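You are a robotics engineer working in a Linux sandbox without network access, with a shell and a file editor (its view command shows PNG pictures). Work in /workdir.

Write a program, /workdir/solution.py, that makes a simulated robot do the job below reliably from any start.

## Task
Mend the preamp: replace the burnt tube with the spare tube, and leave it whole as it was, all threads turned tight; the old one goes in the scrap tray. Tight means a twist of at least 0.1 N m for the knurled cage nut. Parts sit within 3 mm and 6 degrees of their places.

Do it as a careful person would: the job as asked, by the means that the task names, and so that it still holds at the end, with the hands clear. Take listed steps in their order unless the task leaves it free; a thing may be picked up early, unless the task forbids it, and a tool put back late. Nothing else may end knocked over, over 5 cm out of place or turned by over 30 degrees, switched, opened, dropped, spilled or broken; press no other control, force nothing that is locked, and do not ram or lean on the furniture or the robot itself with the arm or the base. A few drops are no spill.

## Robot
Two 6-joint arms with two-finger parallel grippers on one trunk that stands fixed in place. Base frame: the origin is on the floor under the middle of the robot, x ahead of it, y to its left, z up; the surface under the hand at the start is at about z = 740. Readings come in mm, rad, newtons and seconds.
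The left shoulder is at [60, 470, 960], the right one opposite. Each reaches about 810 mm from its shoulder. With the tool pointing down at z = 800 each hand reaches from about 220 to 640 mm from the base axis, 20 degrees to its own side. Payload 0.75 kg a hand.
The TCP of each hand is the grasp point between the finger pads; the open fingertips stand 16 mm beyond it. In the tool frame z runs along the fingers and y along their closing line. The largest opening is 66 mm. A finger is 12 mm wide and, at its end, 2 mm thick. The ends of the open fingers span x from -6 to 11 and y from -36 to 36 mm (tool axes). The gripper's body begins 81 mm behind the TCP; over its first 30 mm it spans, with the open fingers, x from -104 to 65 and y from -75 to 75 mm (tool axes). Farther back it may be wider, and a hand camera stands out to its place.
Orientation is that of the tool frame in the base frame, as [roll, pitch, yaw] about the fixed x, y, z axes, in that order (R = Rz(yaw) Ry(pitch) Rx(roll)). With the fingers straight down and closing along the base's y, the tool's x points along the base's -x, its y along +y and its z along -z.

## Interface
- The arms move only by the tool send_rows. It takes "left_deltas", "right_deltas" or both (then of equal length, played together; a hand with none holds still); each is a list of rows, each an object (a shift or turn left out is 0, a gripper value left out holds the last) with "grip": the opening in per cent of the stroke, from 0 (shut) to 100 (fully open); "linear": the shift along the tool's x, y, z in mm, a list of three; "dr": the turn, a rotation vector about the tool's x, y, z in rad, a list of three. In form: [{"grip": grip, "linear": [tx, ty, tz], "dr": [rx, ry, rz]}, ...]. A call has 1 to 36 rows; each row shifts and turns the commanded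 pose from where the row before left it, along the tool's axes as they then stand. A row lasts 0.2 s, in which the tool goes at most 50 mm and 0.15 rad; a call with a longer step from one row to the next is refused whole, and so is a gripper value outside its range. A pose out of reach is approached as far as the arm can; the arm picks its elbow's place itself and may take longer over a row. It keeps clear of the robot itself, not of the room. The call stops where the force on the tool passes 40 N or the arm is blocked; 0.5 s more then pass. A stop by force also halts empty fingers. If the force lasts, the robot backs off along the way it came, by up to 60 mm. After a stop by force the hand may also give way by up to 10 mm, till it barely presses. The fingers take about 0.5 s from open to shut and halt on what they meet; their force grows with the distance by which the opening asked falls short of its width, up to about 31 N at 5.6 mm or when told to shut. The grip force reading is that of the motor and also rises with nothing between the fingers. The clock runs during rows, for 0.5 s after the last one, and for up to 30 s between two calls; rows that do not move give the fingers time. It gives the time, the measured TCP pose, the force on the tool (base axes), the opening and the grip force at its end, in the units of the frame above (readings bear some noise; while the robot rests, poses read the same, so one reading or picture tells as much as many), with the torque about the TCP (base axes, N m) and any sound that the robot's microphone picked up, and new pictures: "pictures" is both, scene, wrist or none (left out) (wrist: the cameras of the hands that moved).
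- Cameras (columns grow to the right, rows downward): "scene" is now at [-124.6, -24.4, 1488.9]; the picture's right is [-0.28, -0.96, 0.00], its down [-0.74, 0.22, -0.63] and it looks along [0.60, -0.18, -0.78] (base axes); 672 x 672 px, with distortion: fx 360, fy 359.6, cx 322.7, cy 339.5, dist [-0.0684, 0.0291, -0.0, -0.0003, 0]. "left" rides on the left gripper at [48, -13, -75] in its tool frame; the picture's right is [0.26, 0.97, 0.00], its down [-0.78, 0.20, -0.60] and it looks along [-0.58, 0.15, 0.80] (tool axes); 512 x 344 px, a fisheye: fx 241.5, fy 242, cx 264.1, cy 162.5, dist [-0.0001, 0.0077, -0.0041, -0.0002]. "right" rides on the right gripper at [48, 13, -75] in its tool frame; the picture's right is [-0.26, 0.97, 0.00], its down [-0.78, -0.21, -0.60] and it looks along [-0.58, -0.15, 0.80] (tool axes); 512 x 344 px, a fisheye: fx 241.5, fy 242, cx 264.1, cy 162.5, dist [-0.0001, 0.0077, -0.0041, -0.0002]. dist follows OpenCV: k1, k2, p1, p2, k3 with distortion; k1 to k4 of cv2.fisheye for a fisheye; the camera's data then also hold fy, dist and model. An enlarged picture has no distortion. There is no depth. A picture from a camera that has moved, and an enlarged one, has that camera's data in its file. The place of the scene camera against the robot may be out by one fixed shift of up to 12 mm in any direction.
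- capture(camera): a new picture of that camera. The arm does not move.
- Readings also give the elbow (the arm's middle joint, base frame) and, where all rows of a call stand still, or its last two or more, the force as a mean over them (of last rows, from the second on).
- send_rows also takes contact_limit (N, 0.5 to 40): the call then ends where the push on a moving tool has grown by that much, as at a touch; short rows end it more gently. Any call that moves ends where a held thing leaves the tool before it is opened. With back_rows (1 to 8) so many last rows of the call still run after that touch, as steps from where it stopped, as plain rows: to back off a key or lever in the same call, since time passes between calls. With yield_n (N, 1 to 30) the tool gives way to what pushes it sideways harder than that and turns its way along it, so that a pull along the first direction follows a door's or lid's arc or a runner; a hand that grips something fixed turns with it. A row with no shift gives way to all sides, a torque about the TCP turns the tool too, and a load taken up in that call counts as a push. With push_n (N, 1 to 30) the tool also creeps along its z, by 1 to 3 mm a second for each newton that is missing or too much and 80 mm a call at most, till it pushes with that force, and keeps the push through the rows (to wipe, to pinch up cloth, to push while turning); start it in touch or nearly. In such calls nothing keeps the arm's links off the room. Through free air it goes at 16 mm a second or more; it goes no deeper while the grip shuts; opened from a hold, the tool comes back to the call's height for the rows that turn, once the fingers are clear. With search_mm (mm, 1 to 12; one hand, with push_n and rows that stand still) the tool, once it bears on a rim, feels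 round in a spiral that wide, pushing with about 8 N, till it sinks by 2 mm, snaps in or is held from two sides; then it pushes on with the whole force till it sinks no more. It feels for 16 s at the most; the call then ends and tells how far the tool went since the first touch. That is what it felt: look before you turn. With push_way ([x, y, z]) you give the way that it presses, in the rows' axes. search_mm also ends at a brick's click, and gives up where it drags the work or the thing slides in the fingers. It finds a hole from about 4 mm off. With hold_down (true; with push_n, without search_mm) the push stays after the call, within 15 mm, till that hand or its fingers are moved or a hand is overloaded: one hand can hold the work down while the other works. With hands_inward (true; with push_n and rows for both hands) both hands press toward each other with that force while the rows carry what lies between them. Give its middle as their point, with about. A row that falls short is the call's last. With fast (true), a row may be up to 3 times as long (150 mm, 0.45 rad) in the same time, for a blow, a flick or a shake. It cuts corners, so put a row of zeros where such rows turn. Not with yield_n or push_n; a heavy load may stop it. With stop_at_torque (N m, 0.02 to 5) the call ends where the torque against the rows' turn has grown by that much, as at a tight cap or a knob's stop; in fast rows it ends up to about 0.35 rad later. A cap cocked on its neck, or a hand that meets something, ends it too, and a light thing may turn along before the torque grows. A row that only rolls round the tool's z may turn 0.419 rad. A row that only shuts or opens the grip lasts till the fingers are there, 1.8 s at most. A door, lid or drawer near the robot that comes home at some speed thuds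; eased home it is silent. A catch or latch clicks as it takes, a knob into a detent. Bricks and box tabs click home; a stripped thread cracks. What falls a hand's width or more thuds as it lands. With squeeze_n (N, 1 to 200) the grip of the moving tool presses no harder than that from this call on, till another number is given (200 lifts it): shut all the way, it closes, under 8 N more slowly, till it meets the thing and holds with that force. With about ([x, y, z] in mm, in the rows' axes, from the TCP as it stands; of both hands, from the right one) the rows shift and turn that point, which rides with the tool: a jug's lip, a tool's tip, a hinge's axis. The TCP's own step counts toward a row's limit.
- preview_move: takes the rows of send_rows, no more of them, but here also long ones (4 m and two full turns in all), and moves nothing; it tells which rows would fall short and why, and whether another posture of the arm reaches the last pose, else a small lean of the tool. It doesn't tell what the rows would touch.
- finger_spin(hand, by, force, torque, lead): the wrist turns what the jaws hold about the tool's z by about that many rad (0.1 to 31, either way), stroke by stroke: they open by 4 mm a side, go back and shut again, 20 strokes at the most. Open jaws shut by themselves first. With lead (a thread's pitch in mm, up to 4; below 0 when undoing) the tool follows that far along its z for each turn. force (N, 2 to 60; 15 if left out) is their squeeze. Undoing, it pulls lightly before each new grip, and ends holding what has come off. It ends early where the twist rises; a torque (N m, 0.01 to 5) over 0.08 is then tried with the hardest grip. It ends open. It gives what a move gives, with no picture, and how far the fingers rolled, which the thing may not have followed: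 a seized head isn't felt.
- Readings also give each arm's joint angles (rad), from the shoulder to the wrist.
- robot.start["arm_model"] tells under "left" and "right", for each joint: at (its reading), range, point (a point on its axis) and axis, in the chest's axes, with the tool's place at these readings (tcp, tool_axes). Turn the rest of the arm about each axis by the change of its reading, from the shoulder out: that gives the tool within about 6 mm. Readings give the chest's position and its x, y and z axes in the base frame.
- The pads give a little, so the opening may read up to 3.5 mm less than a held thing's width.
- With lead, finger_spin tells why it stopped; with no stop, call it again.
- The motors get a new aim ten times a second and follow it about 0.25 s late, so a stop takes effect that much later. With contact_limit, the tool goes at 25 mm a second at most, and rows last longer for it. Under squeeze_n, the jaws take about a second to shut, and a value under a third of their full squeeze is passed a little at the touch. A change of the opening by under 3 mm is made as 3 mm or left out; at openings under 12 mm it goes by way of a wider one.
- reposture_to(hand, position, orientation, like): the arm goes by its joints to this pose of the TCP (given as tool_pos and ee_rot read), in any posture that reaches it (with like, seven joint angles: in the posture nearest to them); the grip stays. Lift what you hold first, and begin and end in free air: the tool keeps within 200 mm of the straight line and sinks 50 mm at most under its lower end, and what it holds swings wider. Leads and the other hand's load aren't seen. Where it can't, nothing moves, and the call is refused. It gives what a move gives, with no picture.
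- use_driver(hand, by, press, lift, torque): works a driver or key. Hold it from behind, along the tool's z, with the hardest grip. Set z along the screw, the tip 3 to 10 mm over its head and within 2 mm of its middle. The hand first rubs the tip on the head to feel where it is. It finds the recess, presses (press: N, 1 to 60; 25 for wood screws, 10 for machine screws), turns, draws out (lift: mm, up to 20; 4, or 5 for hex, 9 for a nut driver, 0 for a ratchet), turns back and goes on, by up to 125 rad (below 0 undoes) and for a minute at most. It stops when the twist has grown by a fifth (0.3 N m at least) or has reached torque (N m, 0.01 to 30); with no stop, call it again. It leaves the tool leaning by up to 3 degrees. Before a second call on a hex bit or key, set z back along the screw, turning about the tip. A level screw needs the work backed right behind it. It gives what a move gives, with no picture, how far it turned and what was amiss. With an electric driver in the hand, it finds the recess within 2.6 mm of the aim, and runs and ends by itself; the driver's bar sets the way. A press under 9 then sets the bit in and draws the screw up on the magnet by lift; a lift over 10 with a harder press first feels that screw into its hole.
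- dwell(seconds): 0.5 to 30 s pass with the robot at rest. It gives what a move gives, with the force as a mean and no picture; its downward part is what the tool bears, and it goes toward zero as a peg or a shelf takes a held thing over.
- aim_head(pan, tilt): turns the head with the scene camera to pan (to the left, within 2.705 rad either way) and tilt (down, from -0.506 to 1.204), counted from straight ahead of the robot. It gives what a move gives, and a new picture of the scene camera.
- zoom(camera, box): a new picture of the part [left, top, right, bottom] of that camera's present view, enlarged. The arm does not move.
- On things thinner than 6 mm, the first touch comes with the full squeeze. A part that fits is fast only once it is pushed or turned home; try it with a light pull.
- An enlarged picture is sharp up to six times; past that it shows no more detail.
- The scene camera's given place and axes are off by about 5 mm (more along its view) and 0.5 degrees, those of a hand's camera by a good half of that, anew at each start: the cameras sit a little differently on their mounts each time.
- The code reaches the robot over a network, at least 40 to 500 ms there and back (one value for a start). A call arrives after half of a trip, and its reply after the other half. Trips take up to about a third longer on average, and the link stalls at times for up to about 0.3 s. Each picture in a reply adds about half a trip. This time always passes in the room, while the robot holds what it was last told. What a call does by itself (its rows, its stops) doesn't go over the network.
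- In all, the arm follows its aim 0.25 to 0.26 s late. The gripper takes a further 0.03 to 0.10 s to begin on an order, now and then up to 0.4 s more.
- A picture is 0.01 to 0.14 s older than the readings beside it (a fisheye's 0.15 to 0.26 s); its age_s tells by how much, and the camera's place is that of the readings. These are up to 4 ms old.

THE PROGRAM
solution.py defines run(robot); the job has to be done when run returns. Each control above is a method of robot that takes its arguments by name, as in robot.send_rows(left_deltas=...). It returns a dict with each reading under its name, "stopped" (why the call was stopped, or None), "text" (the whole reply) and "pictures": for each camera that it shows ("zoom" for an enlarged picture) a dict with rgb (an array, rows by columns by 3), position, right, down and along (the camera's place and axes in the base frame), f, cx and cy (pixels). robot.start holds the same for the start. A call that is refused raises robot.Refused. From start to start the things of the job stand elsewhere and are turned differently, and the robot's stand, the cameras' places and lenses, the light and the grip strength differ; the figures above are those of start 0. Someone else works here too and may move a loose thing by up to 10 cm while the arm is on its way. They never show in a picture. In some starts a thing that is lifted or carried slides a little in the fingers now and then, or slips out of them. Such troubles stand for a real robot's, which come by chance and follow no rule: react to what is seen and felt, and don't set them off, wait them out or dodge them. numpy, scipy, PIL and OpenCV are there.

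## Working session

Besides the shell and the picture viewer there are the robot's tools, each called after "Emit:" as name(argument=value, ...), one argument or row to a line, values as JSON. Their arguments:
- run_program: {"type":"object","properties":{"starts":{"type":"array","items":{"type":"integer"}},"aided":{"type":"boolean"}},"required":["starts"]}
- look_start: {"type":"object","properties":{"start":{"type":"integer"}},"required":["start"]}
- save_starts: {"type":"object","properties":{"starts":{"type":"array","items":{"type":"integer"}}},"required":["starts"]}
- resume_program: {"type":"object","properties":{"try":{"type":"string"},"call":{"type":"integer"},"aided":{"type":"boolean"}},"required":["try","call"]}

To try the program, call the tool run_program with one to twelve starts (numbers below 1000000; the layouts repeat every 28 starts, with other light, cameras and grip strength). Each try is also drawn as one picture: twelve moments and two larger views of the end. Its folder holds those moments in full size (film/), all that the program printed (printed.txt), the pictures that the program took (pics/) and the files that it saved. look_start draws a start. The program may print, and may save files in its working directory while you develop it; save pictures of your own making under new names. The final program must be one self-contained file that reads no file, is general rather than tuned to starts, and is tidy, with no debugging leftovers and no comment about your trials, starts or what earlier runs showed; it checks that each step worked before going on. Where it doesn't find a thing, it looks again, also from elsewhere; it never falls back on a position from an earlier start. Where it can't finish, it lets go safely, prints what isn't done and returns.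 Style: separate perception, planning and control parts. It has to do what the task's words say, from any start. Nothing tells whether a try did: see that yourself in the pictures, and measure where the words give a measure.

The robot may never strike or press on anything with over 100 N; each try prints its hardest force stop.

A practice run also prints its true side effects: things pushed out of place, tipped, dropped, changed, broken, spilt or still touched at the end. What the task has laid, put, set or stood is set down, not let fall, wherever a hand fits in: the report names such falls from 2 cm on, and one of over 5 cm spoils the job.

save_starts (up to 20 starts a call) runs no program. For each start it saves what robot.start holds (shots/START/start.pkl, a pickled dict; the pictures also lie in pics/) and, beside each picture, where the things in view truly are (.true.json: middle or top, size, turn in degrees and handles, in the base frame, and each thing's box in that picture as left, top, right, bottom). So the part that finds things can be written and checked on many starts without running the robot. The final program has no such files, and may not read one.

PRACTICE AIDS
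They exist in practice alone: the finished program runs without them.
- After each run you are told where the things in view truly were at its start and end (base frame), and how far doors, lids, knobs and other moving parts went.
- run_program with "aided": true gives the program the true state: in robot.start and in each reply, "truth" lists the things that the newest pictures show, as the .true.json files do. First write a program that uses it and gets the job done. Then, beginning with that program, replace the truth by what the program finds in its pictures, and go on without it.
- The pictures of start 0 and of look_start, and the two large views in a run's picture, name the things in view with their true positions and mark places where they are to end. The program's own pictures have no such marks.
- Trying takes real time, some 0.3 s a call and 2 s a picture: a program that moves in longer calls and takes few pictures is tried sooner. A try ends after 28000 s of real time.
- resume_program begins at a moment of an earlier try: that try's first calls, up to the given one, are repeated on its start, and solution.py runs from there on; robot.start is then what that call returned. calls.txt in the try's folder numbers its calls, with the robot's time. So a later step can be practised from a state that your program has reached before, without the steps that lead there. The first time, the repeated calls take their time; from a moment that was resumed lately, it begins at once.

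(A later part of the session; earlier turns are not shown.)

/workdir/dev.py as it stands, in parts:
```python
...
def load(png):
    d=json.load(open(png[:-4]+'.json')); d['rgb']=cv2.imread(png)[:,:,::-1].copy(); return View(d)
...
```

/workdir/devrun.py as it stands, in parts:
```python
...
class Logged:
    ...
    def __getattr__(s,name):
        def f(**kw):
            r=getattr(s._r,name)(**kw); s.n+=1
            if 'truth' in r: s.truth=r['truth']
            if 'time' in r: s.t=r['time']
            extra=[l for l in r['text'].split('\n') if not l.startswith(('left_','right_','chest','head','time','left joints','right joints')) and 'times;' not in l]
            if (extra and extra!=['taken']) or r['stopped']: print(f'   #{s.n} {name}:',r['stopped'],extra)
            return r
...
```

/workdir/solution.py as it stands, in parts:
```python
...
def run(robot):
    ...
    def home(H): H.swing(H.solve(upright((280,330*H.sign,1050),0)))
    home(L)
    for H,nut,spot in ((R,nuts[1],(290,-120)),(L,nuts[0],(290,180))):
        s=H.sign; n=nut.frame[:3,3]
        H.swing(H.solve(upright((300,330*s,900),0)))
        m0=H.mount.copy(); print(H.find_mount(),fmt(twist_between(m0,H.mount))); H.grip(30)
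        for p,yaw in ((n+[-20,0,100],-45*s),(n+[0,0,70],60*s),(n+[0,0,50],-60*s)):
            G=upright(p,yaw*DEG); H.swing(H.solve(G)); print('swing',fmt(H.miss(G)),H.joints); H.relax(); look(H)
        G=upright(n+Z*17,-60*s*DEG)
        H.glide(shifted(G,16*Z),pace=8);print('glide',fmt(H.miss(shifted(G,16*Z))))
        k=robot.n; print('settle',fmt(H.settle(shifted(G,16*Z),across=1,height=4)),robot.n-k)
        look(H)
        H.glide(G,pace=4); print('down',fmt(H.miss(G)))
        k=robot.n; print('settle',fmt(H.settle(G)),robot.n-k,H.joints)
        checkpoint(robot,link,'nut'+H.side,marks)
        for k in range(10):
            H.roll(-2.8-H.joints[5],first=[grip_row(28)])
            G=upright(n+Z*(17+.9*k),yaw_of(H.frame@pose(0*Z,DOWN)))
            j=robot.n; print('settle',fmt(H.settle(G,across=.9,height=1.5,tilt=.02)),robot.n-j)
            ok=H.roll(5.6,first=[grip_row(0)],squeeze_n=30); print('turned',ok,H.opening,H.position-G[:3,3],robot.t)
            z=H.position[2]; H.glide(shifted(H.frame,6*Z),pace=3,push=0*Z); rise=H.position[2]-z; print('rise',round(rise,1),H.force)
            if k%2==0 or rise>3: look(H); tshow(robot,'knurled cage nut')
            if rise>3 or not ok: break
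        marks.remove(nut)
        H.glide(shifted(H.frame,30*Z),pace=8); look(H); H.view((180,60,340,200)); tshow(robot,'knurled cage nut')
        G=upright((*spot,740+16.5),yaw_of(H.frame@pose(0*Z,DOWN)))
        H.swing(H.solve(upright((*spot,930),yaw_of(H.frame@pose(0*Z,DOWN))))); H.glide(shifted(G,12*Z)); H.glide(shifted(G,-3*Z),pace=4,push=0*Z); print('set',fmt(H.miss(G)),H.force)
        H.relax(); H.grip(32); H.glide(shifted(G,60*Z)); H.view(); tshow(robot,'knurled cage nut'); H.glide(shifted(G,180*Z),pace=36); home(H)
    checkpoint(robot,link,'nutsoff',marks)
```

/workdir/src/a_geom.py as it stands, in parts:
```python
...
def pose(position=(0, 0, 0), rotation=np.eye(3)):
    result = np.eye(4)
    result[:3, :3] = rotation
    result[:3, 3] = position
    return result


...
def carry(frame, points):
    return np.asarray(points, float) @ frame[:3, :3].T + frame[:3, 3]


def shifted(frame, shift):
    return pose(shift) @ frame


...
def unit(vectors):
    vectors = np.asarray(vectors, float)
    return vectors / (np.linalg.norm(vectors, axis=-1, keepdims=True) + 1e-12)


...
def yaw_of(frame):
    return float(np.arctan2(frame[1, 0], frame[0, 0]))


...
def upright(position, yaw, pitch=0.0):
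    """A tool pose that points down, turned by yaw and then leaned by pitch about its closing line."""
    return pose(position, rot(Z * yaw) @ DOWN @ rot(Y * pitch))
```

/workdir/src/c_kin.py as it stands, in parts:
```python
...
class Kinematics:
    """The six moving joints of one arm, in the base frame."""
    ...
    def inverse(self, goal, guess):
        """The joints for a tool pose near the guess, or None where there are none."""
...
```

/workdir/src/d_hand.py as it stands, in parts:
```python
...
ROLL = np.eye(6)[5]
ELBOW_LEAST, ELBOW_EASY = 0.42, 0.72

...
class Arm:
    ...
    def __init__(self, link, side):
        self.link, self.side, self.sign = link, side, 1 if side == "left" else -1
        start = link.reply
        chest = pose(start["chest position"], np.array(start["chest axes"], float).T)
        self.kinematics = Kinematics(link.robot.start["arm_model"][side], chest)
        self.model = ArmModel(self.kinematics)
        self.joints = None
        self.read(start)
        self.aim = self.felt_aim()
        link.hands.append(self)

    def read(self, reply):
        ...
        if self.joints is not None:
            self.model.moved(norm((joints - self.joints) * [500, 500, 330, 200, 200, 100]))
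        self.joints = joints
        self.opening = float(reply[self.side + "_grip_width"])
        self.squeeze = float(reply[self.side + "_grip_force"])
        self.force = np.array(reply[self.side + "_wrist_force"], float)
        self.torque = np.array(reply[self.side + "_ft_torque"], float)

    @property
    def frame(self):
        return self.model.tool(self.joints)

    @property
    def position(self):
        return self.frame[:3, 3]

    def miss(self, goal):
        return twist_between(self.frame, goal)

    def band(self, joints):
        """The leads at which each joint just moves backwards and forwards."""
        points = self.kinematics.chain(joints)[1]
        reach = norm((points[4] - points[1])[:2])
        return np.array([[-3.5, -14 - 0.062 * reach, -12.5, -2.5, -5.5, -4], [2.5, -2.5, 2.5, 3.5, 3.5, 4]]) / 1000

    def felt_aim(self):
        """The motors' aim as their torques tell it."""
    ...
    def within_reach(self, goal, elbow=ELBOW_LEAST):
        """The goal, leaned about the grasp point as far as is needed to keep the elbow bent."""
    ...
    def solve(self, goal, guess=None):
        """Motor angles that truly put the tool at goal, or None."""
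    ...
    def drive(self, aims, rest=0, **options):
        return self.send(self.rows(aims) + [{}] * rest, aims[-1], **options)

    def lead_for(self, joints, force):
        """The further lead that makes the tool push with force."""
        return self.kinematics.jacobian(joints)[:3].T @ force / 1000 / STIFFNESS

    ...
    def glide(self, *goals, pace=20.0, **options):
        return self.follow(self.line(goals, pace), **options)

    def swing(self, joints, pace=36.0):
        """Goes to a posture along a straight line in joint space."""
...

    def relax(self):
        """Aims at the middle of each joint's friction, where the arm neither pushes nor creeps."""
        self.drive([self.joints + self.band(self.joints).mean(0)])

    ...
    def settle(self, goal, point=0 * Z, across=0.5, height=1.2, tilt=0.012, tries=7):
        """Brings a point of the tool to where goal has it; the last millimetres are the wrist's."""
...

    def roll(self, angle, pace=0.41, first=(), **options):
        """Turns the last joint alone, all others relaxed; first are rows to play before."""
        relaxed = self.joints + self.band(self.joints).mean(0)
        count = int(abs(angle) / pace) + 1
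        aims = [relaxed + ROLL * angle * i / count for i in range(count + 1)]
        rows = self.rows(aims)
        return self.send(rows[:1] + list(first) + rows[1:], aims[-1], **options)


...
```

```bash
cd /workdir && cat runs/015_start2/printed.txt | cut -c1-200 | head -90
```

```text
True [ 2.75  2.64 -5.39] [-0.09 -0.04  0.04]
swing [-0.05  1.52  5.73] [-3.74  2.98  0.17] [0.86 0.87 0.46 0.   1.71 0.08]
look 12 387 0.72 [ 0.72  5.48 11.98] [-0.1  -4.29 -1.44]
swing [-3.03 -1.12  1.66] [-4.73  4.34  0.36] [0.81 0.97 0.39 0.06 1.69 1.85]
look 15 427 0.7 [-0.58 -0.23 -0.58] [-0.34 -0.29 -0.02]
swing [ 0.9   0.97 10.95] [-2.5   2.24  0.06] [ 0.81  1.01  0.41  0.06  1.69 -0.25]
look 18 212 0.71 [-1.08  0.19 -1.93] [-0.35 -0.08  0.01]
glide [0.86 1.6  6.45] [-2.02  1.95 -0.01]
settle [ 0.06 -0.21  3.72] [-0.08 -0.15  0.08] 5
look 25 203 0.73 [0.49 0.47 1.59] [ 0.12 -0.11 -0.08]
down [1.14 2.24 1.99] [-1.25  1.36 -0.26]
settle [-0.5  -0.55 -4.56] [-0.41  0.42 -0.09] 7 [ 0.81  1.03  0.42  0.07  1.66 -0.25]
CHECKPOINT nutright call 33 t 37.3
settle [-0.35  0.22 -1.13] [-0.48 -0.02 -0.  ] 1
   #36 send_rows: stopped in row 8 (right hand): the force on the tool passed its limit at 40 N (the readings are from after the stop); the commanded pose is now the measured one ['stops so far: 1, th
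turned False 0.0 [  6.18 -13.27   1.53] 43.3
   #37 send_rows: None ['stops so far: 1, the hardest at 40 N']
rise 29.4 [17.9 18.9  1.3]
look 38 223 0.64 [-3.71 -0.91 -2.6 ] [-0.34  0.78 -0.21]
   truth knurled cage nut [458.0, 148.0, 881.0] -89.0 0 [875.0, 887.0]
   truth knurled cage nut [460.0, -28.0, 881.0] -125.0 0 [875.0, 887.0]
   #39 send_rows: None ['stops so far: 1, the hardest at 40 N']
look 40 307 0.66 [-0.67  0.28  0.62] [ 0.1  -0.07 -0.22]
   truth knurled cage nut [458.0, 148.0, 881.0] -89.0 0 [875.0, 887.0]
   truth knurled cage nut [460.0, -28.0, 881.0] -125.0 0 [875.0, 887.0]
   #42 send_rows: None ['stops so far: 1, the hardest at 40 N']
   #43 send_rows: None ['stops so far: 1, the hardest at 40 N']
   #44 send_rows: None ['stops so far: 1, the hardest at 40 N']
set [-0.48 -1.05 -0.42] [-0.68  0.07 -0.04] [ -8.2 -12.9   9.5]
   #45 send_rows: None ['stops so far: 1, the hardest at 40 N']
   #46 send_rows: None ['stops so far: 1, the hardest at 40 N']
   #47 send_rows: None ['stops so far: 1, the hardest at 40 N']
   truth knurled cage nut [458.0, 148.0, 881.0] -89.0 0 [875.0, 887.0]
   truth knurled cage nut [460.0, -28.0, 881.0] -125.0 0 [875.0, 887.0]
   #49 send_rows: None ['stops so far: 1, the hardest at 40 N']
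   #50 send_rows: None ['stops so far: 1, the hardest at 40 N']
   #51 send_rows: None ['stops so far: 1, the hardest at 40 N']
   #52 send_rows: None ['stops so far: 1, the hardest at 40 N']
   #54 send_rows: None ['stops so far: 1, the hardest at 40 N']
True [-1.57 -1.97  0.68] [-0.19  0.06 -0.01]
   #56 send_rows: None ['stops so far: 1, the hardest at 40 N']
   #57 send_rows: None ['stops so far: 1, the hardest at 40 N']
swing [-0.66 -1.17  5.32] [-0.55 -0.61 -0.25] [ 0.7   0.5   1.12 -0.    1.51 -0.08]
   #58 send_rows: None ['stops so far: 1, the hardest at 40 N']
look 59 316 0.77 [-3.02 -5.45  9.52] [-3.75 -1.33  2.57]
   #60 send_rows: None ['stops so far: 1, the hardest at 40 N']
swing [ 0.18 -0.2   1.08] [-0.24 -0.33  0.31] [ 0.68  0.61  1.05 -0.03  1.52  1.68]
   #61 send_rows: None ['stops so far: 1, the hardest at 40 N']
look 62 312 0.74 [-0.09  2.05 -0.09] [-0.05  0.47  0.04]
   #63 send_rows: None ['stops so far: 1, the hardest at 40 N']
swing [0.24 0.46 4.34] [-0.32 -0.18 -0.17] [ 0.69  0.63  1.1  -0.04  1.46 -0.4 ]
   #64 send_rows: None ['stops so far: 1, the hardest at 40 N']
look 65 227 0.68 [ 0.59  0.37 -0.41] [-0.07 -0.32  0.05]
   #66 send_rows: None ['stops so far: 1, the hardest at 40 N']
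glide [-0.5   0.24  0.28] [-0.12  0.08 -0.11]
settle [-0.5   0.24  0.28] [-0.12  0.08 -0.11] 0
look 67 211 0.62 [ 0.11 -0.1   0.18] [ 0.01 -0.1  -0.01]
   #68 send_rows: None ['stops so far: 1, the hardest at 40 N']
down [ 0.81 -0.68  0.88] [-0.07  0.08 -0.14]
   #69 send_rows: None ['stops so far: 1, the hardest at 40 N']
settle [ 0.07 -0.45  0.87] [0.14 0.21 0.09] 1 [ 0.69  0.64  1.17 -0.04  1.37 -0.41]
CHECKPOINT nutleft call 69 t 83.1
   #70 send_rows: None ['stops so far: 1, the hardest at 40 N']
settle [ 0.69 -0.29  0.33] [ 0.38 -0.33 -0.  ] 0
   #71 send_rows: None ['stops so far: 1, the hardest at 40 N']
turned True 18.2 [-1.13 -0.22  0.47] 89.3
   #72 send_rows: None ['stops so far: 1, the hardest at 40 N']
rise 0.0 [  3.1  -3.6 -18.1]
look 73 239 0.73 [ 1.23 -0.05 -0.48] [ 0.33  0.19 -0.08]
   truth knurled cage nut [458.0, 148.0, 882.0] -128.0 0 [876.0, 888.0]
   truth knurled cage nut [460.0, -28.0, 881.0] -125.0 0 [875.0, 887.0]
   #74 send_rows: None ['stops so far: 1, the hardest at 40 N']
   #75 send_rows: None ['stops so far: 1, the hardest at 40 N']
   #76 send_rows: None ['stops so far: 1, the hardest at 40 N']
settle [-0.26  0.17  0.76] [0.09 0.4  0.06] 2
   #77 send_rows: None ['stops so far: 1, the hardest at 40 N']
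turned True 18.2 [-0.08 -0.87 -1.03] 100.8
   #78 send_rows: None ['stops so far: 1, the hardest at 40 N']
rise 0.0 [  6.   -5.2 -15. ]
   #79 send_rows: None ['stops so far: 1, the hardest at 40 N']
   #80 send_rows: None ['stops so far: 1, the hardest at 40 N']
   #81 send_rows: None ['stops so far: 1, the hardest at 40 N']
   #82 send_rows: None ['stops so far: 1, the hardest at 40 N']
   #83 send_rows: None ['stops so far: 1, the hardest at 40 N']
   #84 send_rows: None ['stops so far: 1, the hardest at 40 N']
   #85 send_rows: None ['stops so far: 1, the hardest at 40 N']
   #86 send_rows: None ['stops so far: 1, the hardest at 40 N']
settle [ 0.01 -0.28  1.14] [0.19 0.21 0.01] 7
   #87 send_rows: None ['stops so far: 1, the hardest at 40 N']
turned True 18.2 [-0.36 -0.39 -0.87] 116.8
```

```bash
cd /workdir
sed -i "s/and 'times;' not in l\]/and 'times;' not in l and 'stops so far' not in l]/" devrun.py
python3 - <<'EOF'
s=open('/workdir/src/d_hand.py').read()
s=s.replace('''    def roll(self, angle, pace=0.41, first=(), **options):
        """Turns the last joint alone, all others relaxed; first are rows to play before."""
        relaxed = self.joints + self.band(self.joints).mean(0)
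        count = int(abs(angle) / pace) + 1
        aims = [relaxed + ROLL * angle * i / count for i in range(count + 1)]
''','''    @property
    def wrist(self):
        """The last joint's angle, counted anticlockwise as seen from behind the hand."""
        return self.sign * self.joints[5]

    def roll(self, angle, pace=0.41, first=(), push=0 * Z, **options):
        """Turns the last joint alone, all others relaxed but for the push; first are rows to play before."""
        relaxed = self.joints + self.band(self.joints).mean(0) + self.lead_for(self.joints, push)
        count = int(abs(angle) / pace) + 1
        aims = [relaxed + ROLL * self.sign * angle * i / count for i in range(count + 1)]
''')
s=s.replace('''    def relax(self):''','''    def press(self, force, rest=1, steps=2):
        """Pushes with about this force (N) beyond the friction; tells how far the tool gave way along it."""
        start, band = self.position, self.band(self.joints)
        lead = self.lead_for(self.joints, force)
        slack = band.mean(0) + np.clip(8 * lead, *(band - band.mean(0)))
        self.drive([self.joints + slack + lead * (i + 1) / steps for i in range(steps)], rest)
        return float((self.position - start) @ unit(force))

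    def relax(self):''')
open('/workdir/src/d_hand.py','w').write(s)
s=open('/workdir/solution.py').read()
s=s.replace("H.roll(-2.8-H.joints[5]","H.roll(-2.8-H.wrist").replace("across=.9,height=1.5,tilt=.02","across=1,height=2,tilt=.02,tries=3")
s=s.replace("z=H.position[2]; H.glide(shifted(H.frame,6*Z),pace=3,push=0*Z); rise=H.position[2]-z;","rise=H.press(5*Z);").replace("rise>3","rise>6")
s=s.replace("        G=upright((*spot,740+16.5),yaw_of(H.frame@pose(0*Z,DOWN)))\n        H.swing(H.solve(upright((*spot,930),yaw_of(H.frame@pose(0*Z,DOWN)))))","        G=upright((*spot,740+16.5),0)\n        H.swing(H.solve(upright((*spot,930),0)))")
open('/workdir/solution.py','w').write(s)
EOF
```

```text
(no output)
```

Emit:
run_program(
  starts=[2],
  aided=true,
)

```text
start 2: the program crashed; ended at 104 s after 65 calls; force stops 4, the hardest at 40 N; side effects: pa nut1 is still touched; picture: runs/016_start2/film.png
truly, at the start (base frame, mm): clamp bar middle [457.0, 60.0, 868.0], turned -90.0 degrees; tube cage middle [457.0, 60.0, 841.0], turned -90.0 degrees; left tube middle [457.0, 107.0, 830.0], turned -90.0 degrees; spare tube middle [441.0, 367.0, 754.0], turned 161.0 degrees; right tube middle [457.0, 13.0, 830.0], turned -90.0 degrees; knurled cage nut middle [457.0, 148.0, 881.0], turned -90.0 degrees; knurled cage nut middle [457.0, -28.0, 881.0], turned -90.0 degrees; burnt tube middle [457.0, 60.0, 830.0], turned -90.0 degrees; scrap tray top [490.0, -153.0, 744.0], turned -123.0 degrees; tube stand middle [424.0, 235.0, 749.0], turned -60.0 degrees; scrap tray middle [490.0, -153.0, 753.0], turned -123.0 degrees; tube preamp middle [495.0, 60.0, 811.0], turned -90.0 degrees
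truly, at the end (base frame, mm): clamp bar middle [457.0, 60.0, 868.0], turned -90.0 degrees; tube cage middle [457.0, 60.0, 841.0], turned -90.0 degrees; left tube middle [457.0, 107.0, 830.0], turned -90.0 degrees; spare tube middle [441.0, 367.0, 754.0], turned 161.0 degrees; right tube middle [457.0, 13.0, 830.0], turned -90.0 degrees; knurled cage nut middle [457.0, 148.0, 881.0], turned -90.0 degrees; knurled cage nut middle [457.0, -28.0, 886.0], turned 78.0 degrees; burnt tube middle [457.0, 60.0, 830.0], turned -90.0 degrees; scrap tray top [490.0, -153.0, 744.0], turned -123.0 degrees; tube preamp middle [495.0, 60.0, 812.0], turned -90.0 degrees; scrap tray middle [490.0, -153.0, 753.0], turned -123.0 degrees; preamp leaflet middle [736.0, 49.0, 873.0], turned -103.0 degrees; tube stand middle [424.0, 235.0, 749.0], turned -60.0 degrees
om after the stop); the commanded pose is now the measured one']
rise 0.1 [-22.9 -23.2  -3.5]
settle [-0.15  0.3   1.25] [-0.69  0.92  0.04] 0
turned True 18.2 [ 0.28 -0.37 -2.22] 85.0
   #53 send_rows: stopped in row 3 (right hand): the force on the tool passed its limit at 40 N (the readings are from after the stop); the commanded pose is now the measured one ['stopped in row 3 (right hand): the force on the tool passed its limit at 40 N (the readings are from after the stop); the commanded pose is now the measured one']
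rise 0.1 [-20.4 -23.1  -2.7]
look 54 291 0.72 [ 0.07 -0.39 -0.7 ] [-0.03  0.06  0.04]
   truth knurled cage nut [457.0, 148.0, 881.0] -90.0 0 [875.0, 887.0]
   truth knurled cage nut [457.0, -28.0, 885.0] 100.0 0 [879.0, 891.0]
settle [-0.21  0.43 -1.57] [-1.54  1.84 -0.23] 3
turned True 18.5 [-0.34 -0.91  0.35] 97.5
rise 0.0 [ 26.   26.1 -10.6]
   #61 send_rows: stopped in row 2 (right hand): the force on the tool passed its limit at 40 N (the readings are from after the stop); the commanded pose is now the measured one ['stopped in row 2 (right hand): the force on the tool passed its limit at 40 N (the readings are from after the stop); the commanded pose is now the measured one']
settle [-0.48  0.65 -0.62] [-0.41  0.55  0.42] 1
   #63 send_rows: None ['right hand out of reach, approached as far as the arm can: row 3 (row 3: joint 6 at its end (1 is at the shoulder); short by 1.0 mm and 0.122 rad)']
turned False 18.2 [ 0.4  -0.59  0.83] 102.7
rise 0.1 [ -4.5  -5.6 -16.7]
look 65 274 0.69 [-0.12  0.04 -0.3 ] [-0.01  0.05  0.01]
   truth knurled cage nut [457.0, 148.0, 881.0] -90.0 0 [875.0, 887.0]
   truth knurled cage nut [457.0, -28.0, 886.0] 78.0 0 [880.0, 892.0]
Traceback (most recent call last):
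  File "solution.py", line 37, in run
    H.glide(shifted(H.frame,30*Z),pace=8); look(H); H.view((180,60,340,200)); tshow(robot,'knurled cage nut')
    ~~~~~~~^^^^^^^^^^^^^^^^^^^^^^^^^^^^^^
  File "/workdir/src/d_hand.py", line 182, in glide
    return self.follow(self.line(goals, pace), **options)
                       ~~~~~~~~~^^^^^^^^^^^^^
  File "/workdir/src/d_hand.py", line 176, in line
    raise Setback(f"the {self.side} hand cannot reach {goal[:3, 3].round()}")
dev.Setback: the right hand cannot reach [457. -29. 928.]
```

```bash
cd /workdir && cat runs/016_start2/printed.txt | cut -c1-200 | head -70
```

```text
True [ 2.75  2.64 -5.39] [-0.09 -0.04  0.04]
swing [-0.05  1.52  5.73] [-3.74  2.98  0.17] [0.86 0.87 0.46 0.   1.71 0.08]
look 12 403 0.72 [ 1.18  5.38 19.08] [ 0.36 -4.62 -1.49]
swing [-3.13 -1.09  2.4 ] [-4.62  4.06  0.09] [0.81 0.98 0.38 0.06 1.69 1.85]
look 15 422 0.69 [-1.23 -0.01 -6.52] [-0.96  0.06  0.1 ]
swing [2.04 1.81 3.34] [-2.32  2.12  0.24] [ 0.81  1.01  0.39  0.07  1.72 -0.24]
look 18 224 0.72 [-2.14 -0.33 -1.85] [-0.31  0.18 -0.06]
glide [-0.83  0.84 -2.08] [-2.64  2.48  0.03]
settle [ 0.63  0.47 -0.02] [0.06 0.01 0.04] 2
look 22 199 0.7 [ 0.18 -0.22 -0.43] [-0.05  0.01 -0.05]
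down [0.28 0.6  1.11] [-1.7   1.68  0.05]
settle [-0.06 -0.17 -0.29] [-0.31  0.47  0.11] 6 [ 0.81  1.02  0.46  0.07  1.63 -0.25]
CHECKPOINT nutright call 29 t 33.1
settle [0.47 0.13 0.32] [-0.15  0.06  0.08] 1
turned True 18.5 [-0.93  0.    0.5 ] 40.9
rise 0.5 [ 6.5  6.5 -7.3]
look 34 269 0.82 [ 0.59 -1.21 -1.26] [-0.13  0.28  0.04]
   truth knurled cage nut [457.0, 148.0, 881.0] -90.0 0 [875.0, 887.0]
   truth knurled cage nut [457.0, -28.0, 882.0] -122.0 0 [876.0, 888.0]
settle [-1.4  -0.26  1.5 ] [0.3  0.16 0.36] 3
turned True 18.2 [ 0.88  0.19 -0.84] 53.3
rise 0.2 [  3.7   3.5 -17.4]
settle [-0.92 -0.3   0.26] [-0.14  0.29  0.02] 0
turned True 18.2 [ 0.64 -0.02  0.25] 62.6
   #43 send_rows: stopped in row 3 (right hand): the force on the tool passed its limit at 40 N (the readings are from after the stop); the commanded pose is now the measured one ['stopped in row 3 (r
rise 4.8 [-20.7 -21.6  -8.7]
look 44 307 0.78 [ 0.09  0.03 -0.63] [0.01 0.09 0.11]
   truth knurled cage nut [457.0, 148.0, 881.0] -90.0 0 [875.0, 887.0]
   truth knurled cage nut [457.0, -28.0, 884.0] 171.0 0 [878.0, 890.0]
settle [ 0.43 -0.45  3.57] [ 0.23  0.19 -0.05] 3
turned True 18.2 [ 0.55 -0.43 -2.82] 75.4
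   #50 send_rows: stopped in row 3 (right hand): the force on the tool passed its limit at 40 N (the readings are from after the stop); the commanded pose is now the measured one ['stopped in row 3 (r
rise 0.1 [-22.9 -23.2  -3.5]
settle [-0.15  0.3   1.25] [-0.69  0.92  0.04] 0
turned True 18.2 [ 0.28 -0.37 -2.22] 85.0
   #53 send_rows: stopped in row 3 (right hand): the force on the tool passed its limit at 40 N (the readings are from after the stop); the commanded pose is now the measured one ['stopped in row 3 (r
rise 0.1 [-20.4 -23.1  -2.7]
look 54 291 0.72 [ 0.07 -0.39 -0.7 ] [-0.03  0.06  0.04]
   truth knurled cage nut [457.0, 148.0, 881.0] -90.0 0 [875.0, 887.0]
   truth knurled cage nut [457.0, -28.0, 885.0] 100.0 0 [879.0, 891.0]
settle [-0.21  0.43 -1.57] [-1.54  1.84 -0.23] 3
turned True 18.5 [-0.34 -0.91  0.35] 97.5
rise 0.0 [ 26.   26.1 -10.6]
   #61 send_rows: stopped in row 2 (right hand): the force on the tool passed its limit at 40 N (the readings are from after the stop); the commanded pose is now the measured one ['stopped in row 2 (r
settle [-0.48  0.65 -0.62] [-0.41  0.55  0.42] 1
   #63 send_rows: None ['right hand out of reach, approached as far as the arm can: row 3 (row 3: joint 6 at its end (1 is at the shoulder); short by 1.0 mm and 0.122 rad)']
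turned False 18.2 [ 0.4  -0.59  0.83] 102.7
rise 0.1 [ -4.5  -5.6 -16.7]
look 65 274 0.69 [-0.12  0.04 -0.3 ] [-0.01  0.05  0.01]
   truth knurled cage nut [457.0, 148.0, 881.0] -90.0 0 [875.0, 887.0]
   truth knurled cage nut [457.0, -28.0, 886.0] 78.0 0 [880.0, 892.0]
Traceback (most recent call last):
  File "solution.py", line 37, in run
    H.glide(shifted(H.frame,30*Z),pace=8); look(H); H.view((180,60,340,200)); tshow(robot,'knurled cage nut')
    ~~~~~~~^^^^^^^^^^^^^^^^^^^^^^^^^^^^^^
  File "/workdir/src/d_hand.py", line 182, in glide
    return self.follow(self.line(goals, pace), **options)
                       ~~~~~~~~~^^^^^^^^^^^^^
  File "/workdir/src/d_hand.py", line 176, in line
    raise Setback(f"the {self.side} hand cannot reach {goal[:3, 3].round()}")
dev.Setback: the right hand cannot reach [457. -29. 928.]
```

```bash
cd /workdir && cat > t8.py <<'EOF'
from dev import *
import re
st=pickle.load(open('shots/2/start.pkl','rb'))
chest=pose(st["chest position"], np.array(st["chest axes"], float).T)
K=Kinematics(st['arm_model']['left'],chest)
G=pose((430,100,950),rot(Z*-45*DEG)@DOWN); q0=K.inverse(G,np.array(st['left_joint angles'])[JOINTS])
for l in open('runs/011_start2/printed.txt'):
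    m=re.findall(r'\[([^\]]*)\]',l)
    if 'cmd' in l and len(m)==6:
        c,a,r,q,lag,F=[np.array(x.replace(',',' ').split(),float) for x in m]
        C=G@pose(c); C2=C.copy(); C2[:3,3]=C[:3,3].round()
        q2=K.inverse(C2,q0); print(l[:5],C[:3,3],lag,((q2-q0)*1000-q).round(1),F)
EOF
python3 t8.py
```

```text
zero  [430. 100. 950.] [ -0.3  -6.8 -10.2  -2.1   1.6  -0.4] [ -0.3  -6.8 -10.2  -2.1   1.6  -0.4] [-10.4  10.3  -2.3]
zero  [430. 100. 950.] [-0.3 -7.6 -9.7 -2.1  1.5 -0.4] [-0.3 -7.6 -9.7 -2.1  1.5 -0.4] [-9.9 10.3 -1. ]
zero  [430. 100. 950.] [-0.2 -8.2 -8.5 -2.1  1.1 -0.4] [-0.2 -8.2 -8.5 -2.1  1.1 -0.4] [-10.3   9.   -2.2]
zero  [430. 100. 950.] [-0.1 -8.2 -8.4 -2.   1.2 -0.4] [-0.1 -8.2 -8.4 -2.   1.2 -0.4] [-9.2  8.6 -0.9]
tan+  [430.28 100.28 950.  ] [-0.8 -8.2 -8.4 -2.   1.2 -1.1] [-0.1 -8.2 -8.4 -2.   1.2 -0.4] [-9.3  8.4 -1.5]
tan+  [430.57 100.57 950.  ] [-1.5 -8.4 -8.4 -2.   1.3 -1.9] [-2.7 -8.4 -8.4 -2.   1.3 -3.1] [-7.6  7.6 -1.1]
tan+  [430.85 100.85 950.  ] [-1.6 -8.4 -8.5 -1.7  1.3 -2.5] [-2.  -8.5 -8.5 -1.7  1.3 -2.9] [-4.6  3.1 -0.4]
tan+  [431.13 101.13 950.  ] [-1.2 -8.7 -8.6 -1.8  1.4 -1.5] [-0.9 -8.7 -8.6 -1.8  1.4 -1.1] [-4.3  2.7  0.5]
tan+  [431.41 101.41 950.  ] [-1.3 -8.8 -8.4 -1.5  1.5 -2. ] [-0.1 -8.8 -8.4 -1.5  1.5 -0.9] [-3.3  2.   1.3]
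tan+  [431.7 101.7 950. ] [-1.9 -8.9 -8.6 -1.5  1.5 -2.8] [-2.7 -8.9 -8.6 -1.5  1.5 -3.6] [-3.1  2.1  1.6]
tan+  [431.98 101.98 950.  ] [-0.  -9.2 -7.8 -1.9  0.2 -0.6] [-0.1 -9.2 -7.8 -1.9  0.1 -0.7] [-8.8  7.4 -1.9]
tan+  [432.26 102.26 950.  ] [-0.6 -9.4 -7.7 -2.   0.3 -1.9] [ 0.1 -9.4 -7.8 -2.   0.3 -1.1] [-7.4  6.4 -1. ]
tan+  [432.55 102.55 950.  ] [-1.2 -9.9 -6.7 -1.9 -0.3 -2.6] [-2.5 -9.8 -6.7 -1.9 -0.2 -3.8] [-7.7  7.4 -0.6]
tan+  [432.83 102.83 950.  ] [  0.1 -10.   -6.6  -1.7  -0.1  -0.8] [ -0.4 -10.   -6.6  -1.7  -0.1  -1.3] [-8.3  6.8 -1.3]
tan+  [433.11 103.11 950.  ] [ -0.5 -10.1  -6.6  -1.8  -0.1  -2.1] [ -0.2 -10.   -6.6  -1.8  -0.   -1.7] [-8.4  6.3 -0.8]
tan+  [433.39 103.39 950.  ] [ -1.2 -10.3  -6.7  -1.8  -0.3  -2.8] [ -0.2 -10.2  -6.6  -1.8  -0.3  -1.7] [-7.6  6.6 -1.5]
tan+  [433.68 103.68 950.  ] [ -1.2 -10.3  -6.7  -1.8  -0.1  -1.4] [ -2.1 -10.3  -6.8  -1.8  -0.1  -2.2] [ 0.1 -0.5  3.2]
tan+  [433.96 103.96 950.  ] [ -1.9 -10.4  -6.9  -1.7  -0.1  -2.1] [ -2.  -10.4  -6.9  -1.7  -0.1  -2.2] [-0.7  0.2  2. ]
tan+  [434.24 104.24 950.  ] [ -2.3 -10.9  -6.5  -1.6  -0.3  -2.8] [ -1.7 -11.   -6.4  -1.6  -0.3  -2.1] [-2.5  3.   0.1]
tan+  [434.53 104.53 950.  ] [ -1.7 -11.   -6.6  -1.8  -0.3  -2.5] [ -3.  -11.   -6.7  -1.8  -0.3  -3.7] [-0.9  0.9  1.2]
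tan-  [434.24 104.24 950.  ] [ -1.  -11.2  -6.6  -1.8  -0.3  -1.7] [ -0.3 -11.2  -6.6  -1.8  -0.3  -1. ] [-2.2  2.   1.6]
tan-  [433.96 103.96 950.  ] [ -0.2 -11.3  -6.4  -1.8  -0.2  -0.9] [ -0.3 -11.3  -6.4  -1.8  -0.2  -1. ] [-1.7  2.   0.3]
tan-  [433.68 103.68 950.  ] [  0.7 -11.5  -6.6  -1.7  -0.5  -0.1] [ -0.2 -11.5  -6.6  -1.7  -0.5  -1. ] [-0.2  0.2  2. ]
tan-  [433.39 103.39 950.  ] [  1.3 -11.4  -6.6  -1.8  -0.6   0.6] [  2.4 -11.4  -6.6  -1.8  -0.6   1.7] [-10.9  11.2  -2.9]
tan-  [433.11 103.11 950.  ] [  2.1 -11.4  -6.6  -1.8  -0.6   1.4] [  2.4 -11.4  -6.6  -1.8  -0.6   1.7] [-9.4 10.4 -3.1]
tan-  [432.83 102.83 950.  ] [  2.8 -12.1  -4.9  -1.8  -1.6   2.1] [  2.3 -12.1  -4.9  -1.8  -1.5   1.6] [-14.8  13.8  -5.1]
tan-  [432.55 102.55 950.  ] [  3.4 -12.   -4.7  -1.8  -1.6   2.8] [  2.2 -12.   -4.7  -1.8  -1.5   1.6] [-12.7  13.6  -4.6]
tan-  [432.26 102.26 950.  ] [  2.6 -11.9  -4.8  -1.9  -1.4   3.2] [  3.3 -11.9  -4.9  -1.9  -1.4   3.9] [-8.4  9.2 -1.4]
tan-  [431.98 101.98 950.  ] [  3.1 -12.6  -4.2  -1.8  -1.7   4.4] [  3.1 -12.6  -4.2  -1.8  -1.7   4.4] [-8.7  9.2 -2.2]
tan-  [431.7 101.7 950. ] [  3.8 -12.6  -4.1  -1.8  -1.6   5.2] [  3.  -12.6  -4.2  -1.8  -1.6   4.3] [-8.1  7.9 -1.7]
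tan-  [431.41 101.41 950.  ] [  4.  -13.2  -3.2  -1.8  -1.5   5.8] [  5.1 -13.2  -3.2  -1.8  -1.5   6.9] [-9.4  8.5 -1.5]
tan-  [431.13 101.13 950.  ] [  3.8 -13.3  -3.1  -2.   -1.4   5.5] [  4.2 -13.3  -3.1  -2.   -1.5   5.9] [-8.9 10.4 -3. ]
tan-  [430.85 100.85 950.  ] [  3.2 -13.   -3.   -1.8  -1.6   4.5] [  2.8 -13.   -3.   -1.8  -1.6   4.1] [-9.5 10.8 -2.6]
tan-  [430.57 100.57 950.  ] [  3.9 -12.9  -2.9  -1.8  -1.5   5.2] [  2.7 -12.9  -2.9  -1.8  -1.5   4. ] [-9.3  9.2 -2.1]
tan-  [430.28 100.28 950.  ] [  4.5 -13.5  -1.6  -1.9  -2.    6. ] [  5.3 -13.5  -1.7  -1.9  -2.    6.7] [-9.2  9.4 -1.3]
tan-  [430. 100. 950.] [  3.9 -13.5  -3.3  -1.7  -1.4   4.9] [  3.9 -13.5  -3.3  -1.7  -1.4   4.9] [ 3.4 -3.5  3.7]
tan-  [429.72  99.72 950.  ] [  3.4 -13.7  -3.5  -1.7  -1.6   5. ] [  2.6 -13.7  -3.5  -1.7  -1.6   4.3] [ 6.6 -5.2  4.4]
tan-  [429.43  99.43 950.  ] [  3.8 -13.6  -3.7  -1.8  -1.7   5.7] [  4.9 -13.6  -3.7  -1.8  -1.7   6.9] [ 5.7 -5.1  4.1]
tan-  [429.15  99.15 950.  ] [  3.7 -14.1  -4.8  -1.9  -1.7   4.8] [  4.1 -14.1  -4.8  -1.9  -1.7   5.2] [ 7.3 -6.1  4.5]
tan-  [428.87  98.87 950.  ] [  3.5 -14.2  -4.8  -1.9  -1.6   4.6] [  3.2 -14.2  -4.8  -1.9  -1.6   4.2] [-5.1  5.6 -1.4]
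tan5  [429.58  99.58 950.  ] [  1.5 -14.3  -4.9  -1.9  -1.6   2.6] [  0.4 -14.3  -4.9  -1.9  -1.6   1.5] [ 2.2 -3.3  2.7]
tan5  [430.28 100.28 950.  ] [ -0.4 -15.2  -4.4  -1.9  -1.7   0.7] [  0.4 -15.2  -4.4  -1.9  -1.7   1.5] [-6.   5.4 -1.3]
tan5  [430.99 100.99 950.  ] [  0.5 -14.9  -4.6  -1.9  -2.    0. ] [  0.5 -14.9  -4.6  -1.9  -2.   -0. ] [-2.8  1.8  1.6]
tan5  [431.7 101.7 950. ] [ -1.2 -15.2  -4.7  -2.   -1.8  -2.4] [ -2.  -15.2  -4.7  -2.   -1.8  -3.2] [-2.2  0.9  0.4]
tan5  [432.4 102.4 950. ] [ -0.8 -15.7  -4.9  -1.9  -1.9  -2.2] [  0.3 -15.7  -4.9  -1.9  -1.9  -1.1] [-3.6  4.5 -0.4]
tan5  [433.11 103.11 950.  ] [ -1.3 -15.3  -6.2  -2.1  -1.3  -2.3] [ -1.  -15.3  -6.2  -2.1  -1.2  -2. ] [-2.2  0.   0.9]
tan5  [433.82 103.82 950.  ] [ -3.  -15.7  -5.1  -1.8  -1.8  -3.6] [ -3.5 -15.7  -5.   -1.8  -1.8  -4.1] [-5.   3.1 -0.7]
tan5  [434.53 104.53 950.  ] [ -1.7 -15.5  -5.1  -1.8  -1.8  -2.5] [ -3.  -15.5  -5.2  -1.8  -1.7  -3.7] [-3.9  3.7 -1.3]
rad   [434.1  104.95 950.  ] [ -1.4 -18.2  -3.8  -1.6  -3.1  -2.4] [ -1.4 -18.7  -2.9  -1.6  -3.5  -2.4] [ 8.2 -8.3  4.7]
rad   [433.68 105.37 950.  ] [ -1.4 -21.    0.5  -1.6  -4.5  -2.4] [ -1.3 -18.8  -3.3  -1.6  -2.8  -2.3] [ 8.  -8.2  4.6]
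rad   [433.25 105.8  950.  ] [ -1.4 -23.6   2.5  -1.6  -6.3  -2.4] [ -1.3 -25.    5.   -1.6  -7.3  -2.3] [ 8.8 -9.6  4.6]
rad   [432.83 106.22 950.  ] [ -1.3 -26.    5.   -1.6  -6.5  -2.4] [ -1.2 -24.8   2.8  -1.6  -5.5  -2.3] [  9.9 -10.1   3.8]
rad   [432.4  106.65 950.  ] [ -1.4 -28.3   2.8  -1.6  -4.4  -2.4] [ -1.3 -30.6   6.9  -1.6  -6.1  -2.3] [ 10.1 -11.2   2.9]
rad   [431.98 107.07 950.  ] [ -0.7 -30.7  -3.4  -1.5  -2.2  -0.8] [ -0.6 -30.4  -3.8  -1.5  -2.   -0.7] [ 12.8 -13.6   3. ]
rad   [431.56 107.5  950.  ] [ -0.1 -32.9  -0.1  -1.8  -3.7  -0.6] [ -0.  -30.   -5.1  -1.8  -1.5  -0.5] [ 12.9 -12.2   2.9]
rad   [431.13 107.92 950.  ] [ -0.3 -34.8   2.   -1.9  -5.4  -0.7] [ -0.3 -35.5   3.1  -1.9  -5.9  -0.7] [ 13.5 -14.1   2.8]
rad   [430.71 108.34 950.  ] [ -0.3 -37.1   2.1  -1.9  -4.8  -0.7] [ -0.3 -35.1  -1.2  -1.9  -3.4  -0.7] [ 13.8 -14.5   2.4]
rad   [430.28 108.77 950.  ] [ -0.2 -39.9   0.8  -1.8  -4.4  -0.7] [ -0.2 -41.4   3.5  -1.8  -5.5  -0.6] [ 16.1 -15.    1.9]
rad   [429.86 109.19 950.  ] [ -0.3 -42.    3.7  -1.8  -5.9  -0.7] [ -0.2 -41.    1.9  -1.8  -5.2  -0.6] [ 14.4 -15.3   2.1]
rad   [429.43 109.62 950.  ] [ -0.2 -43.6  -3.3  -1.8  -2.6  -0.7] [ -0.1 -46.    1.   -1.7  -4.4  -0.6] [ 17.8 -16.1   1.3]
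rad   [429.01 110.04 950.  ] [ -0.2 -45.7   0.4  -1.8  -4.4  -0.7] [ -0.1 -45.5   0.3  -1.7  -4.3  -0.6] [ 16.  -16.7   1.8]
rad   [428.59 110.47 950.  ] [ -0.2 -47.9   2.6  -1.7  -4.9  -0.7] [ -0.1 -45.2  -1.9  -1.7  -3.   -0.6] [ 17.3 -17.7   0.8]
rad   [428.16 110.89 950.  ] [ -0.4 -47.3  -1.3  -1.8  -3.1  -0.8] [ -0.3 -48.1   0.1  -1.8  -3.7  -0.7] [ 17.3 -17.8   1.6]
rad   [427.74 111.31 950.  ] [ -0.4 -47.6  -0.3  -1.8  -3.4  -0.8] [ -0.3 -45.9  -3.3  -1.8  -2.2  -0.7] [ 17.9 -18.3   1. ]
rad   [427.31 111.74 950.  ] [ -0.3 -49.4   3.4  -1.8  -5.   -0.8] [ -0.2 -51.2   6.3  -1.8  -6.1  -0.7] [ 17.3 -16.4   0.8]
rad   [426.89 112.16 950.  ] [ -0.4 -49.4   3.9  -1.8  -5.   -0.8] [ -0.3 -48.6   2.5  -1.8  -4.4  -0.7] [ 17.3 -17.5   1.5]
rad   [426.46 112.59 950.  ] [  0.3 -47.5  -0.5  -1.5  -3.1  -0.6] [  0.4 -50.1   3.9  -1.5  -4.9  -0.6] [ 18.5 -17.3   1.5]
rad   [426.04 113.01 950.  ] [  0.1 -45.7  -2.3  -1.6  -2.8  -0.7] [  0.2 -45.8  -2.2  -1.6  -2.8  -0.6] [ 17.2 -17.5   1.1]
```

```bash
cd /workdir
python3 - <<'EOF'
s=open('/workdir/src/d_hand.py').read()
s=s.replace("ELBOW_LEAST, ELBOW_EASY = 0.42, 0.72","ELBOW_LEAST, ELBOW_EASY = 0.70, 0.72")
open('/workdir/src/d_hand.py','w').write(s)
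s=open('/workdir/solution.py').read()
s=s.replace("G=upright(n+Z*17,-60*s*DEG)","G=upright(n+Z*17,-60*s*DEG); lean=np.arccos(-H.within_reach(G)[2,2]); up=max(0,16*np.sin(lean)-1.5); print('lean',lean/DEG,up); n=n+Z*up; G=shifted(G,Z*up); tip=10*Z\n        def at(G): A=H.within_reach(G); return shifted(A,(carry(G,tip)-carry(A,tip))*[1,1,0])\n        G=at(G)")
s=s.replace("G=upright(n+Z*(17+.9*k),yaw_of(H.frame@pose(0*Z,DOWN)))","G=at(upright(n+Z*(17+max(0,.9*k-up)),yaw_of(H.frame@pose(0*Z,DOWN))))")
s=s.replace("H.settle(G,across=1,height=2","H.settle(G,tip,across=1,height=2").replace("if rise>6 or not ok","if rise>6 or H.opening<10")
open('/workdir/solution.py','w').write(s)
EOF
```

```text
(no output)
```

Emit:
run_program(
  starts=[2],
  aided=true,
)

```text
start 2: the program ran to its end; ended at 241 s after 147 calls; force stops 0; side effects: none; picture: runs/017_start2/film.png
truly, at the start (base frame, mm): clamp bar middle [457.0, 60.0, 868.0], turned -90.0 degrees; tube cage middle [457.0, 60.0, 841.0], turned -90.0 degrees; left tube middle [457.0, 107.0, 830.0], turned -90.0 degrees; spare tube middle [441.0, 367.0, 754.0], turned 161.0 degrees; right tube middle [457.0, 13.0, 830.0], turned -90.0 degrees; knurled cage nut middle [457.0, 148.0, 881.0], turned -90.0 degrees; knurled cage nut middle [457.0, -28.0, 881.0], turned -90.0 degrees; burnt tube middle [457.0, 60.0, 830.0], turned -90.0 degrees; scrap tray top [490.0, -153.0, 744.0], turned -123.0 degrees; tube stand middle [424.0, 235.0, 749.0], turned -60.0 degrees; scrap tray middle [490.0, -153.0, 753.0], turned -123.0 degrees; tube preamp middle [495.0, 60.0, 811.0], turned -90.0 degrees
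truly, at the end (base frame, mm): clamp bar middle [457.0, 60.0, 868.0], turned -90.0 degrees; tube cage middle [457.0, 60.0, 841.0], turned -90.0 degrees; left tube middle [457.0, 107.0, 830.0], turned -90.0 degrees; spare tube middle [441.0, 367.0, 754.0], turned 161.0 degrees; right tube middle [456.0, 13.0, 830.0], turned -90.0 degrees; knurled cage nut middle [294.0, 181.0, 746.0], turned -111.0 degrees; knurled cage nut middle [290.0, -123.0, 746.0], turned -179.0 degrees; burnt tube middle [456.0, 60.0, 830.0], turned -90.0 degrees; scrap tray top [490.0, -153.0, 744.0], turned -123.0 degrees; tube stand middle [424.0, 235.0, 749.0], turned -60.0 degrees; scrap tray middle [490.0, -153.0, 753.0], turned -123.0 degrees; tube preamp middle [494.0, 60.0, 811.0], turned -90.0 degrees
08] [ 0.69  0.62  1.11 -0.04  1.45 -0.41]
look 89 235 0.67 [ 0.33  0.53 -0.43] [-0.07 -0.36  0.03]
lean 0.0 0
glide [-1.04  1.31 -1.42] [ 0.    0.02 -0.19]
settle [0.19 0.38 1.11] [-0.12 -0.26  0.18] 1
look 92 213 0.6 [ 0.02  0.09 -0.07] [-0.01 -0.05  0.  ]
down [ 0.05 -1.04 -0.2 ] [-0.11  0.09 -0.31]
settle [-0.2   0.33  0.86] [ 0.34  0.19 -0.  ] 1 [ 0.69  0.64  1.17 -0.03  1.37 -0.42]
CHECKPOINT nutleft call 94 t 146.3
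settle [ 0.13 -0.42  1.32] [ 0.35 -0.09  0.  ] 0
turned True 18.2 [-0.49 -0.39 -0.69] 152.5
rise 0.5 [ -5.5   3.4 -23.1]
look 98 239 0.7 [ 0.44  0.13 -0.4 ] [ 0.35  0.24 -0.11]
   truth knurled cage nut [457.0, 148.0, 882.0] -129.0 0 [876.0, 888.0]
   truth knurled cage nut [290.0, -123.0, 746.0] -179.0 0 [740.0, 752.0]
settle [ 0.67 -2.78  2.33] [0.2  0.24 0.02] 3
turned True 18.5 [-1.52  0.83 -1.15] 164.7
rise 1.5 [  7.6  -5.9 -14.6]
settle [-0.15  0.54 -1.08] [0.24 0.68 0.12] 3
turned True 18.2 [-0.43 -0.67  1.49] 176.9
rise -0.1 [ -7.2   6.5 -16.7]
look 111 248 0.63 [ 0.32 -0.17 -0.15] [ 0.16  0.11 -0.11]
   truth knurled cage nut [457.0, 148.0, 884.0] 158.0 0 [878.0, 890.0]
   truth knurled cage nut [290.0, -123.0, 746.0] -179.0 0 [740.0, 752.0]
settle [0.27 0.25 1.45] [0.03 0.   0.32] 1
turned True 18.5 [-0.46 -0.45 -1.03] 187.3
rise 0.9 [ -5.1   5.  -20. ]
settle [-1.19  1.8  -2.12] [ 0.06 -0.11  0.04] 3
turned True 18.2 [ 0.01 -1.47  2.81] 199.5
rise 1.1 [ 17.3 -14.  -11.4]
look 122 253 0.64 [-0.04 -0.11  0.01] [0.07 0.04 0.03]
   truth knurled cage nut [457.0, 148.0, 885.0] 86.0 0 [879.0, 891.0]
   truth knurled cage nut [290.0, -123.0, 746.0] -179.0 0 [740.0, 752.0]
settle [-0.22  0.5   1.41] [-0.36 -0.46  0.13] 3
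turned True 18.2 [-0.21 -1.43 -0.49] 211.8
rise 0.4 [ -2.2   3.1 -18.4]
settle [ 0.13 -0.26 -0.22] [-0.2  -0.22 -0.15] 3
turned True 18.5 [-0.64 -0.35  0.73] 224.1
rise 14.2 [ 1.9 -1.8 -7.1]
look 135 274 0.6 [ 0.05 -0.37 -0.26] [ 0.01 -0.03  0.  ]
   truth knurled cage nut [457.0, 148.0, 901.0] 10.0 2 [894.0, 907.0]
   truth knurled cage nut [290.0, -123.0, 746.0] -179.0 0 [740.0, 752.0]
look 137 255 0.71 [-0.06 -0.31 -0.39] [-0.05 -0.03  0.02]
   truth knurled cage nut [457.0, 149.0, 931.0] 10.0 2 [925.0, 937.0]
   truth knurled cage nut [290.0, -123.0, 746.0] -179.0 0 [740.0, 752.0]
set [-2.4   2.01 -3.09] [0.35 0.58 0.14] [-6.6  9.3 19.6]
   truth knurled cage nut [294.0, 181.0, 746.0] -111.0 0 [740.0, 752.0]
   truth knurled cage nut [290.0, -123.0, 746.0] -179.0 0 [740.0, 752.0]
CHECKPOINT nutsoff call 147 t 241.4
```

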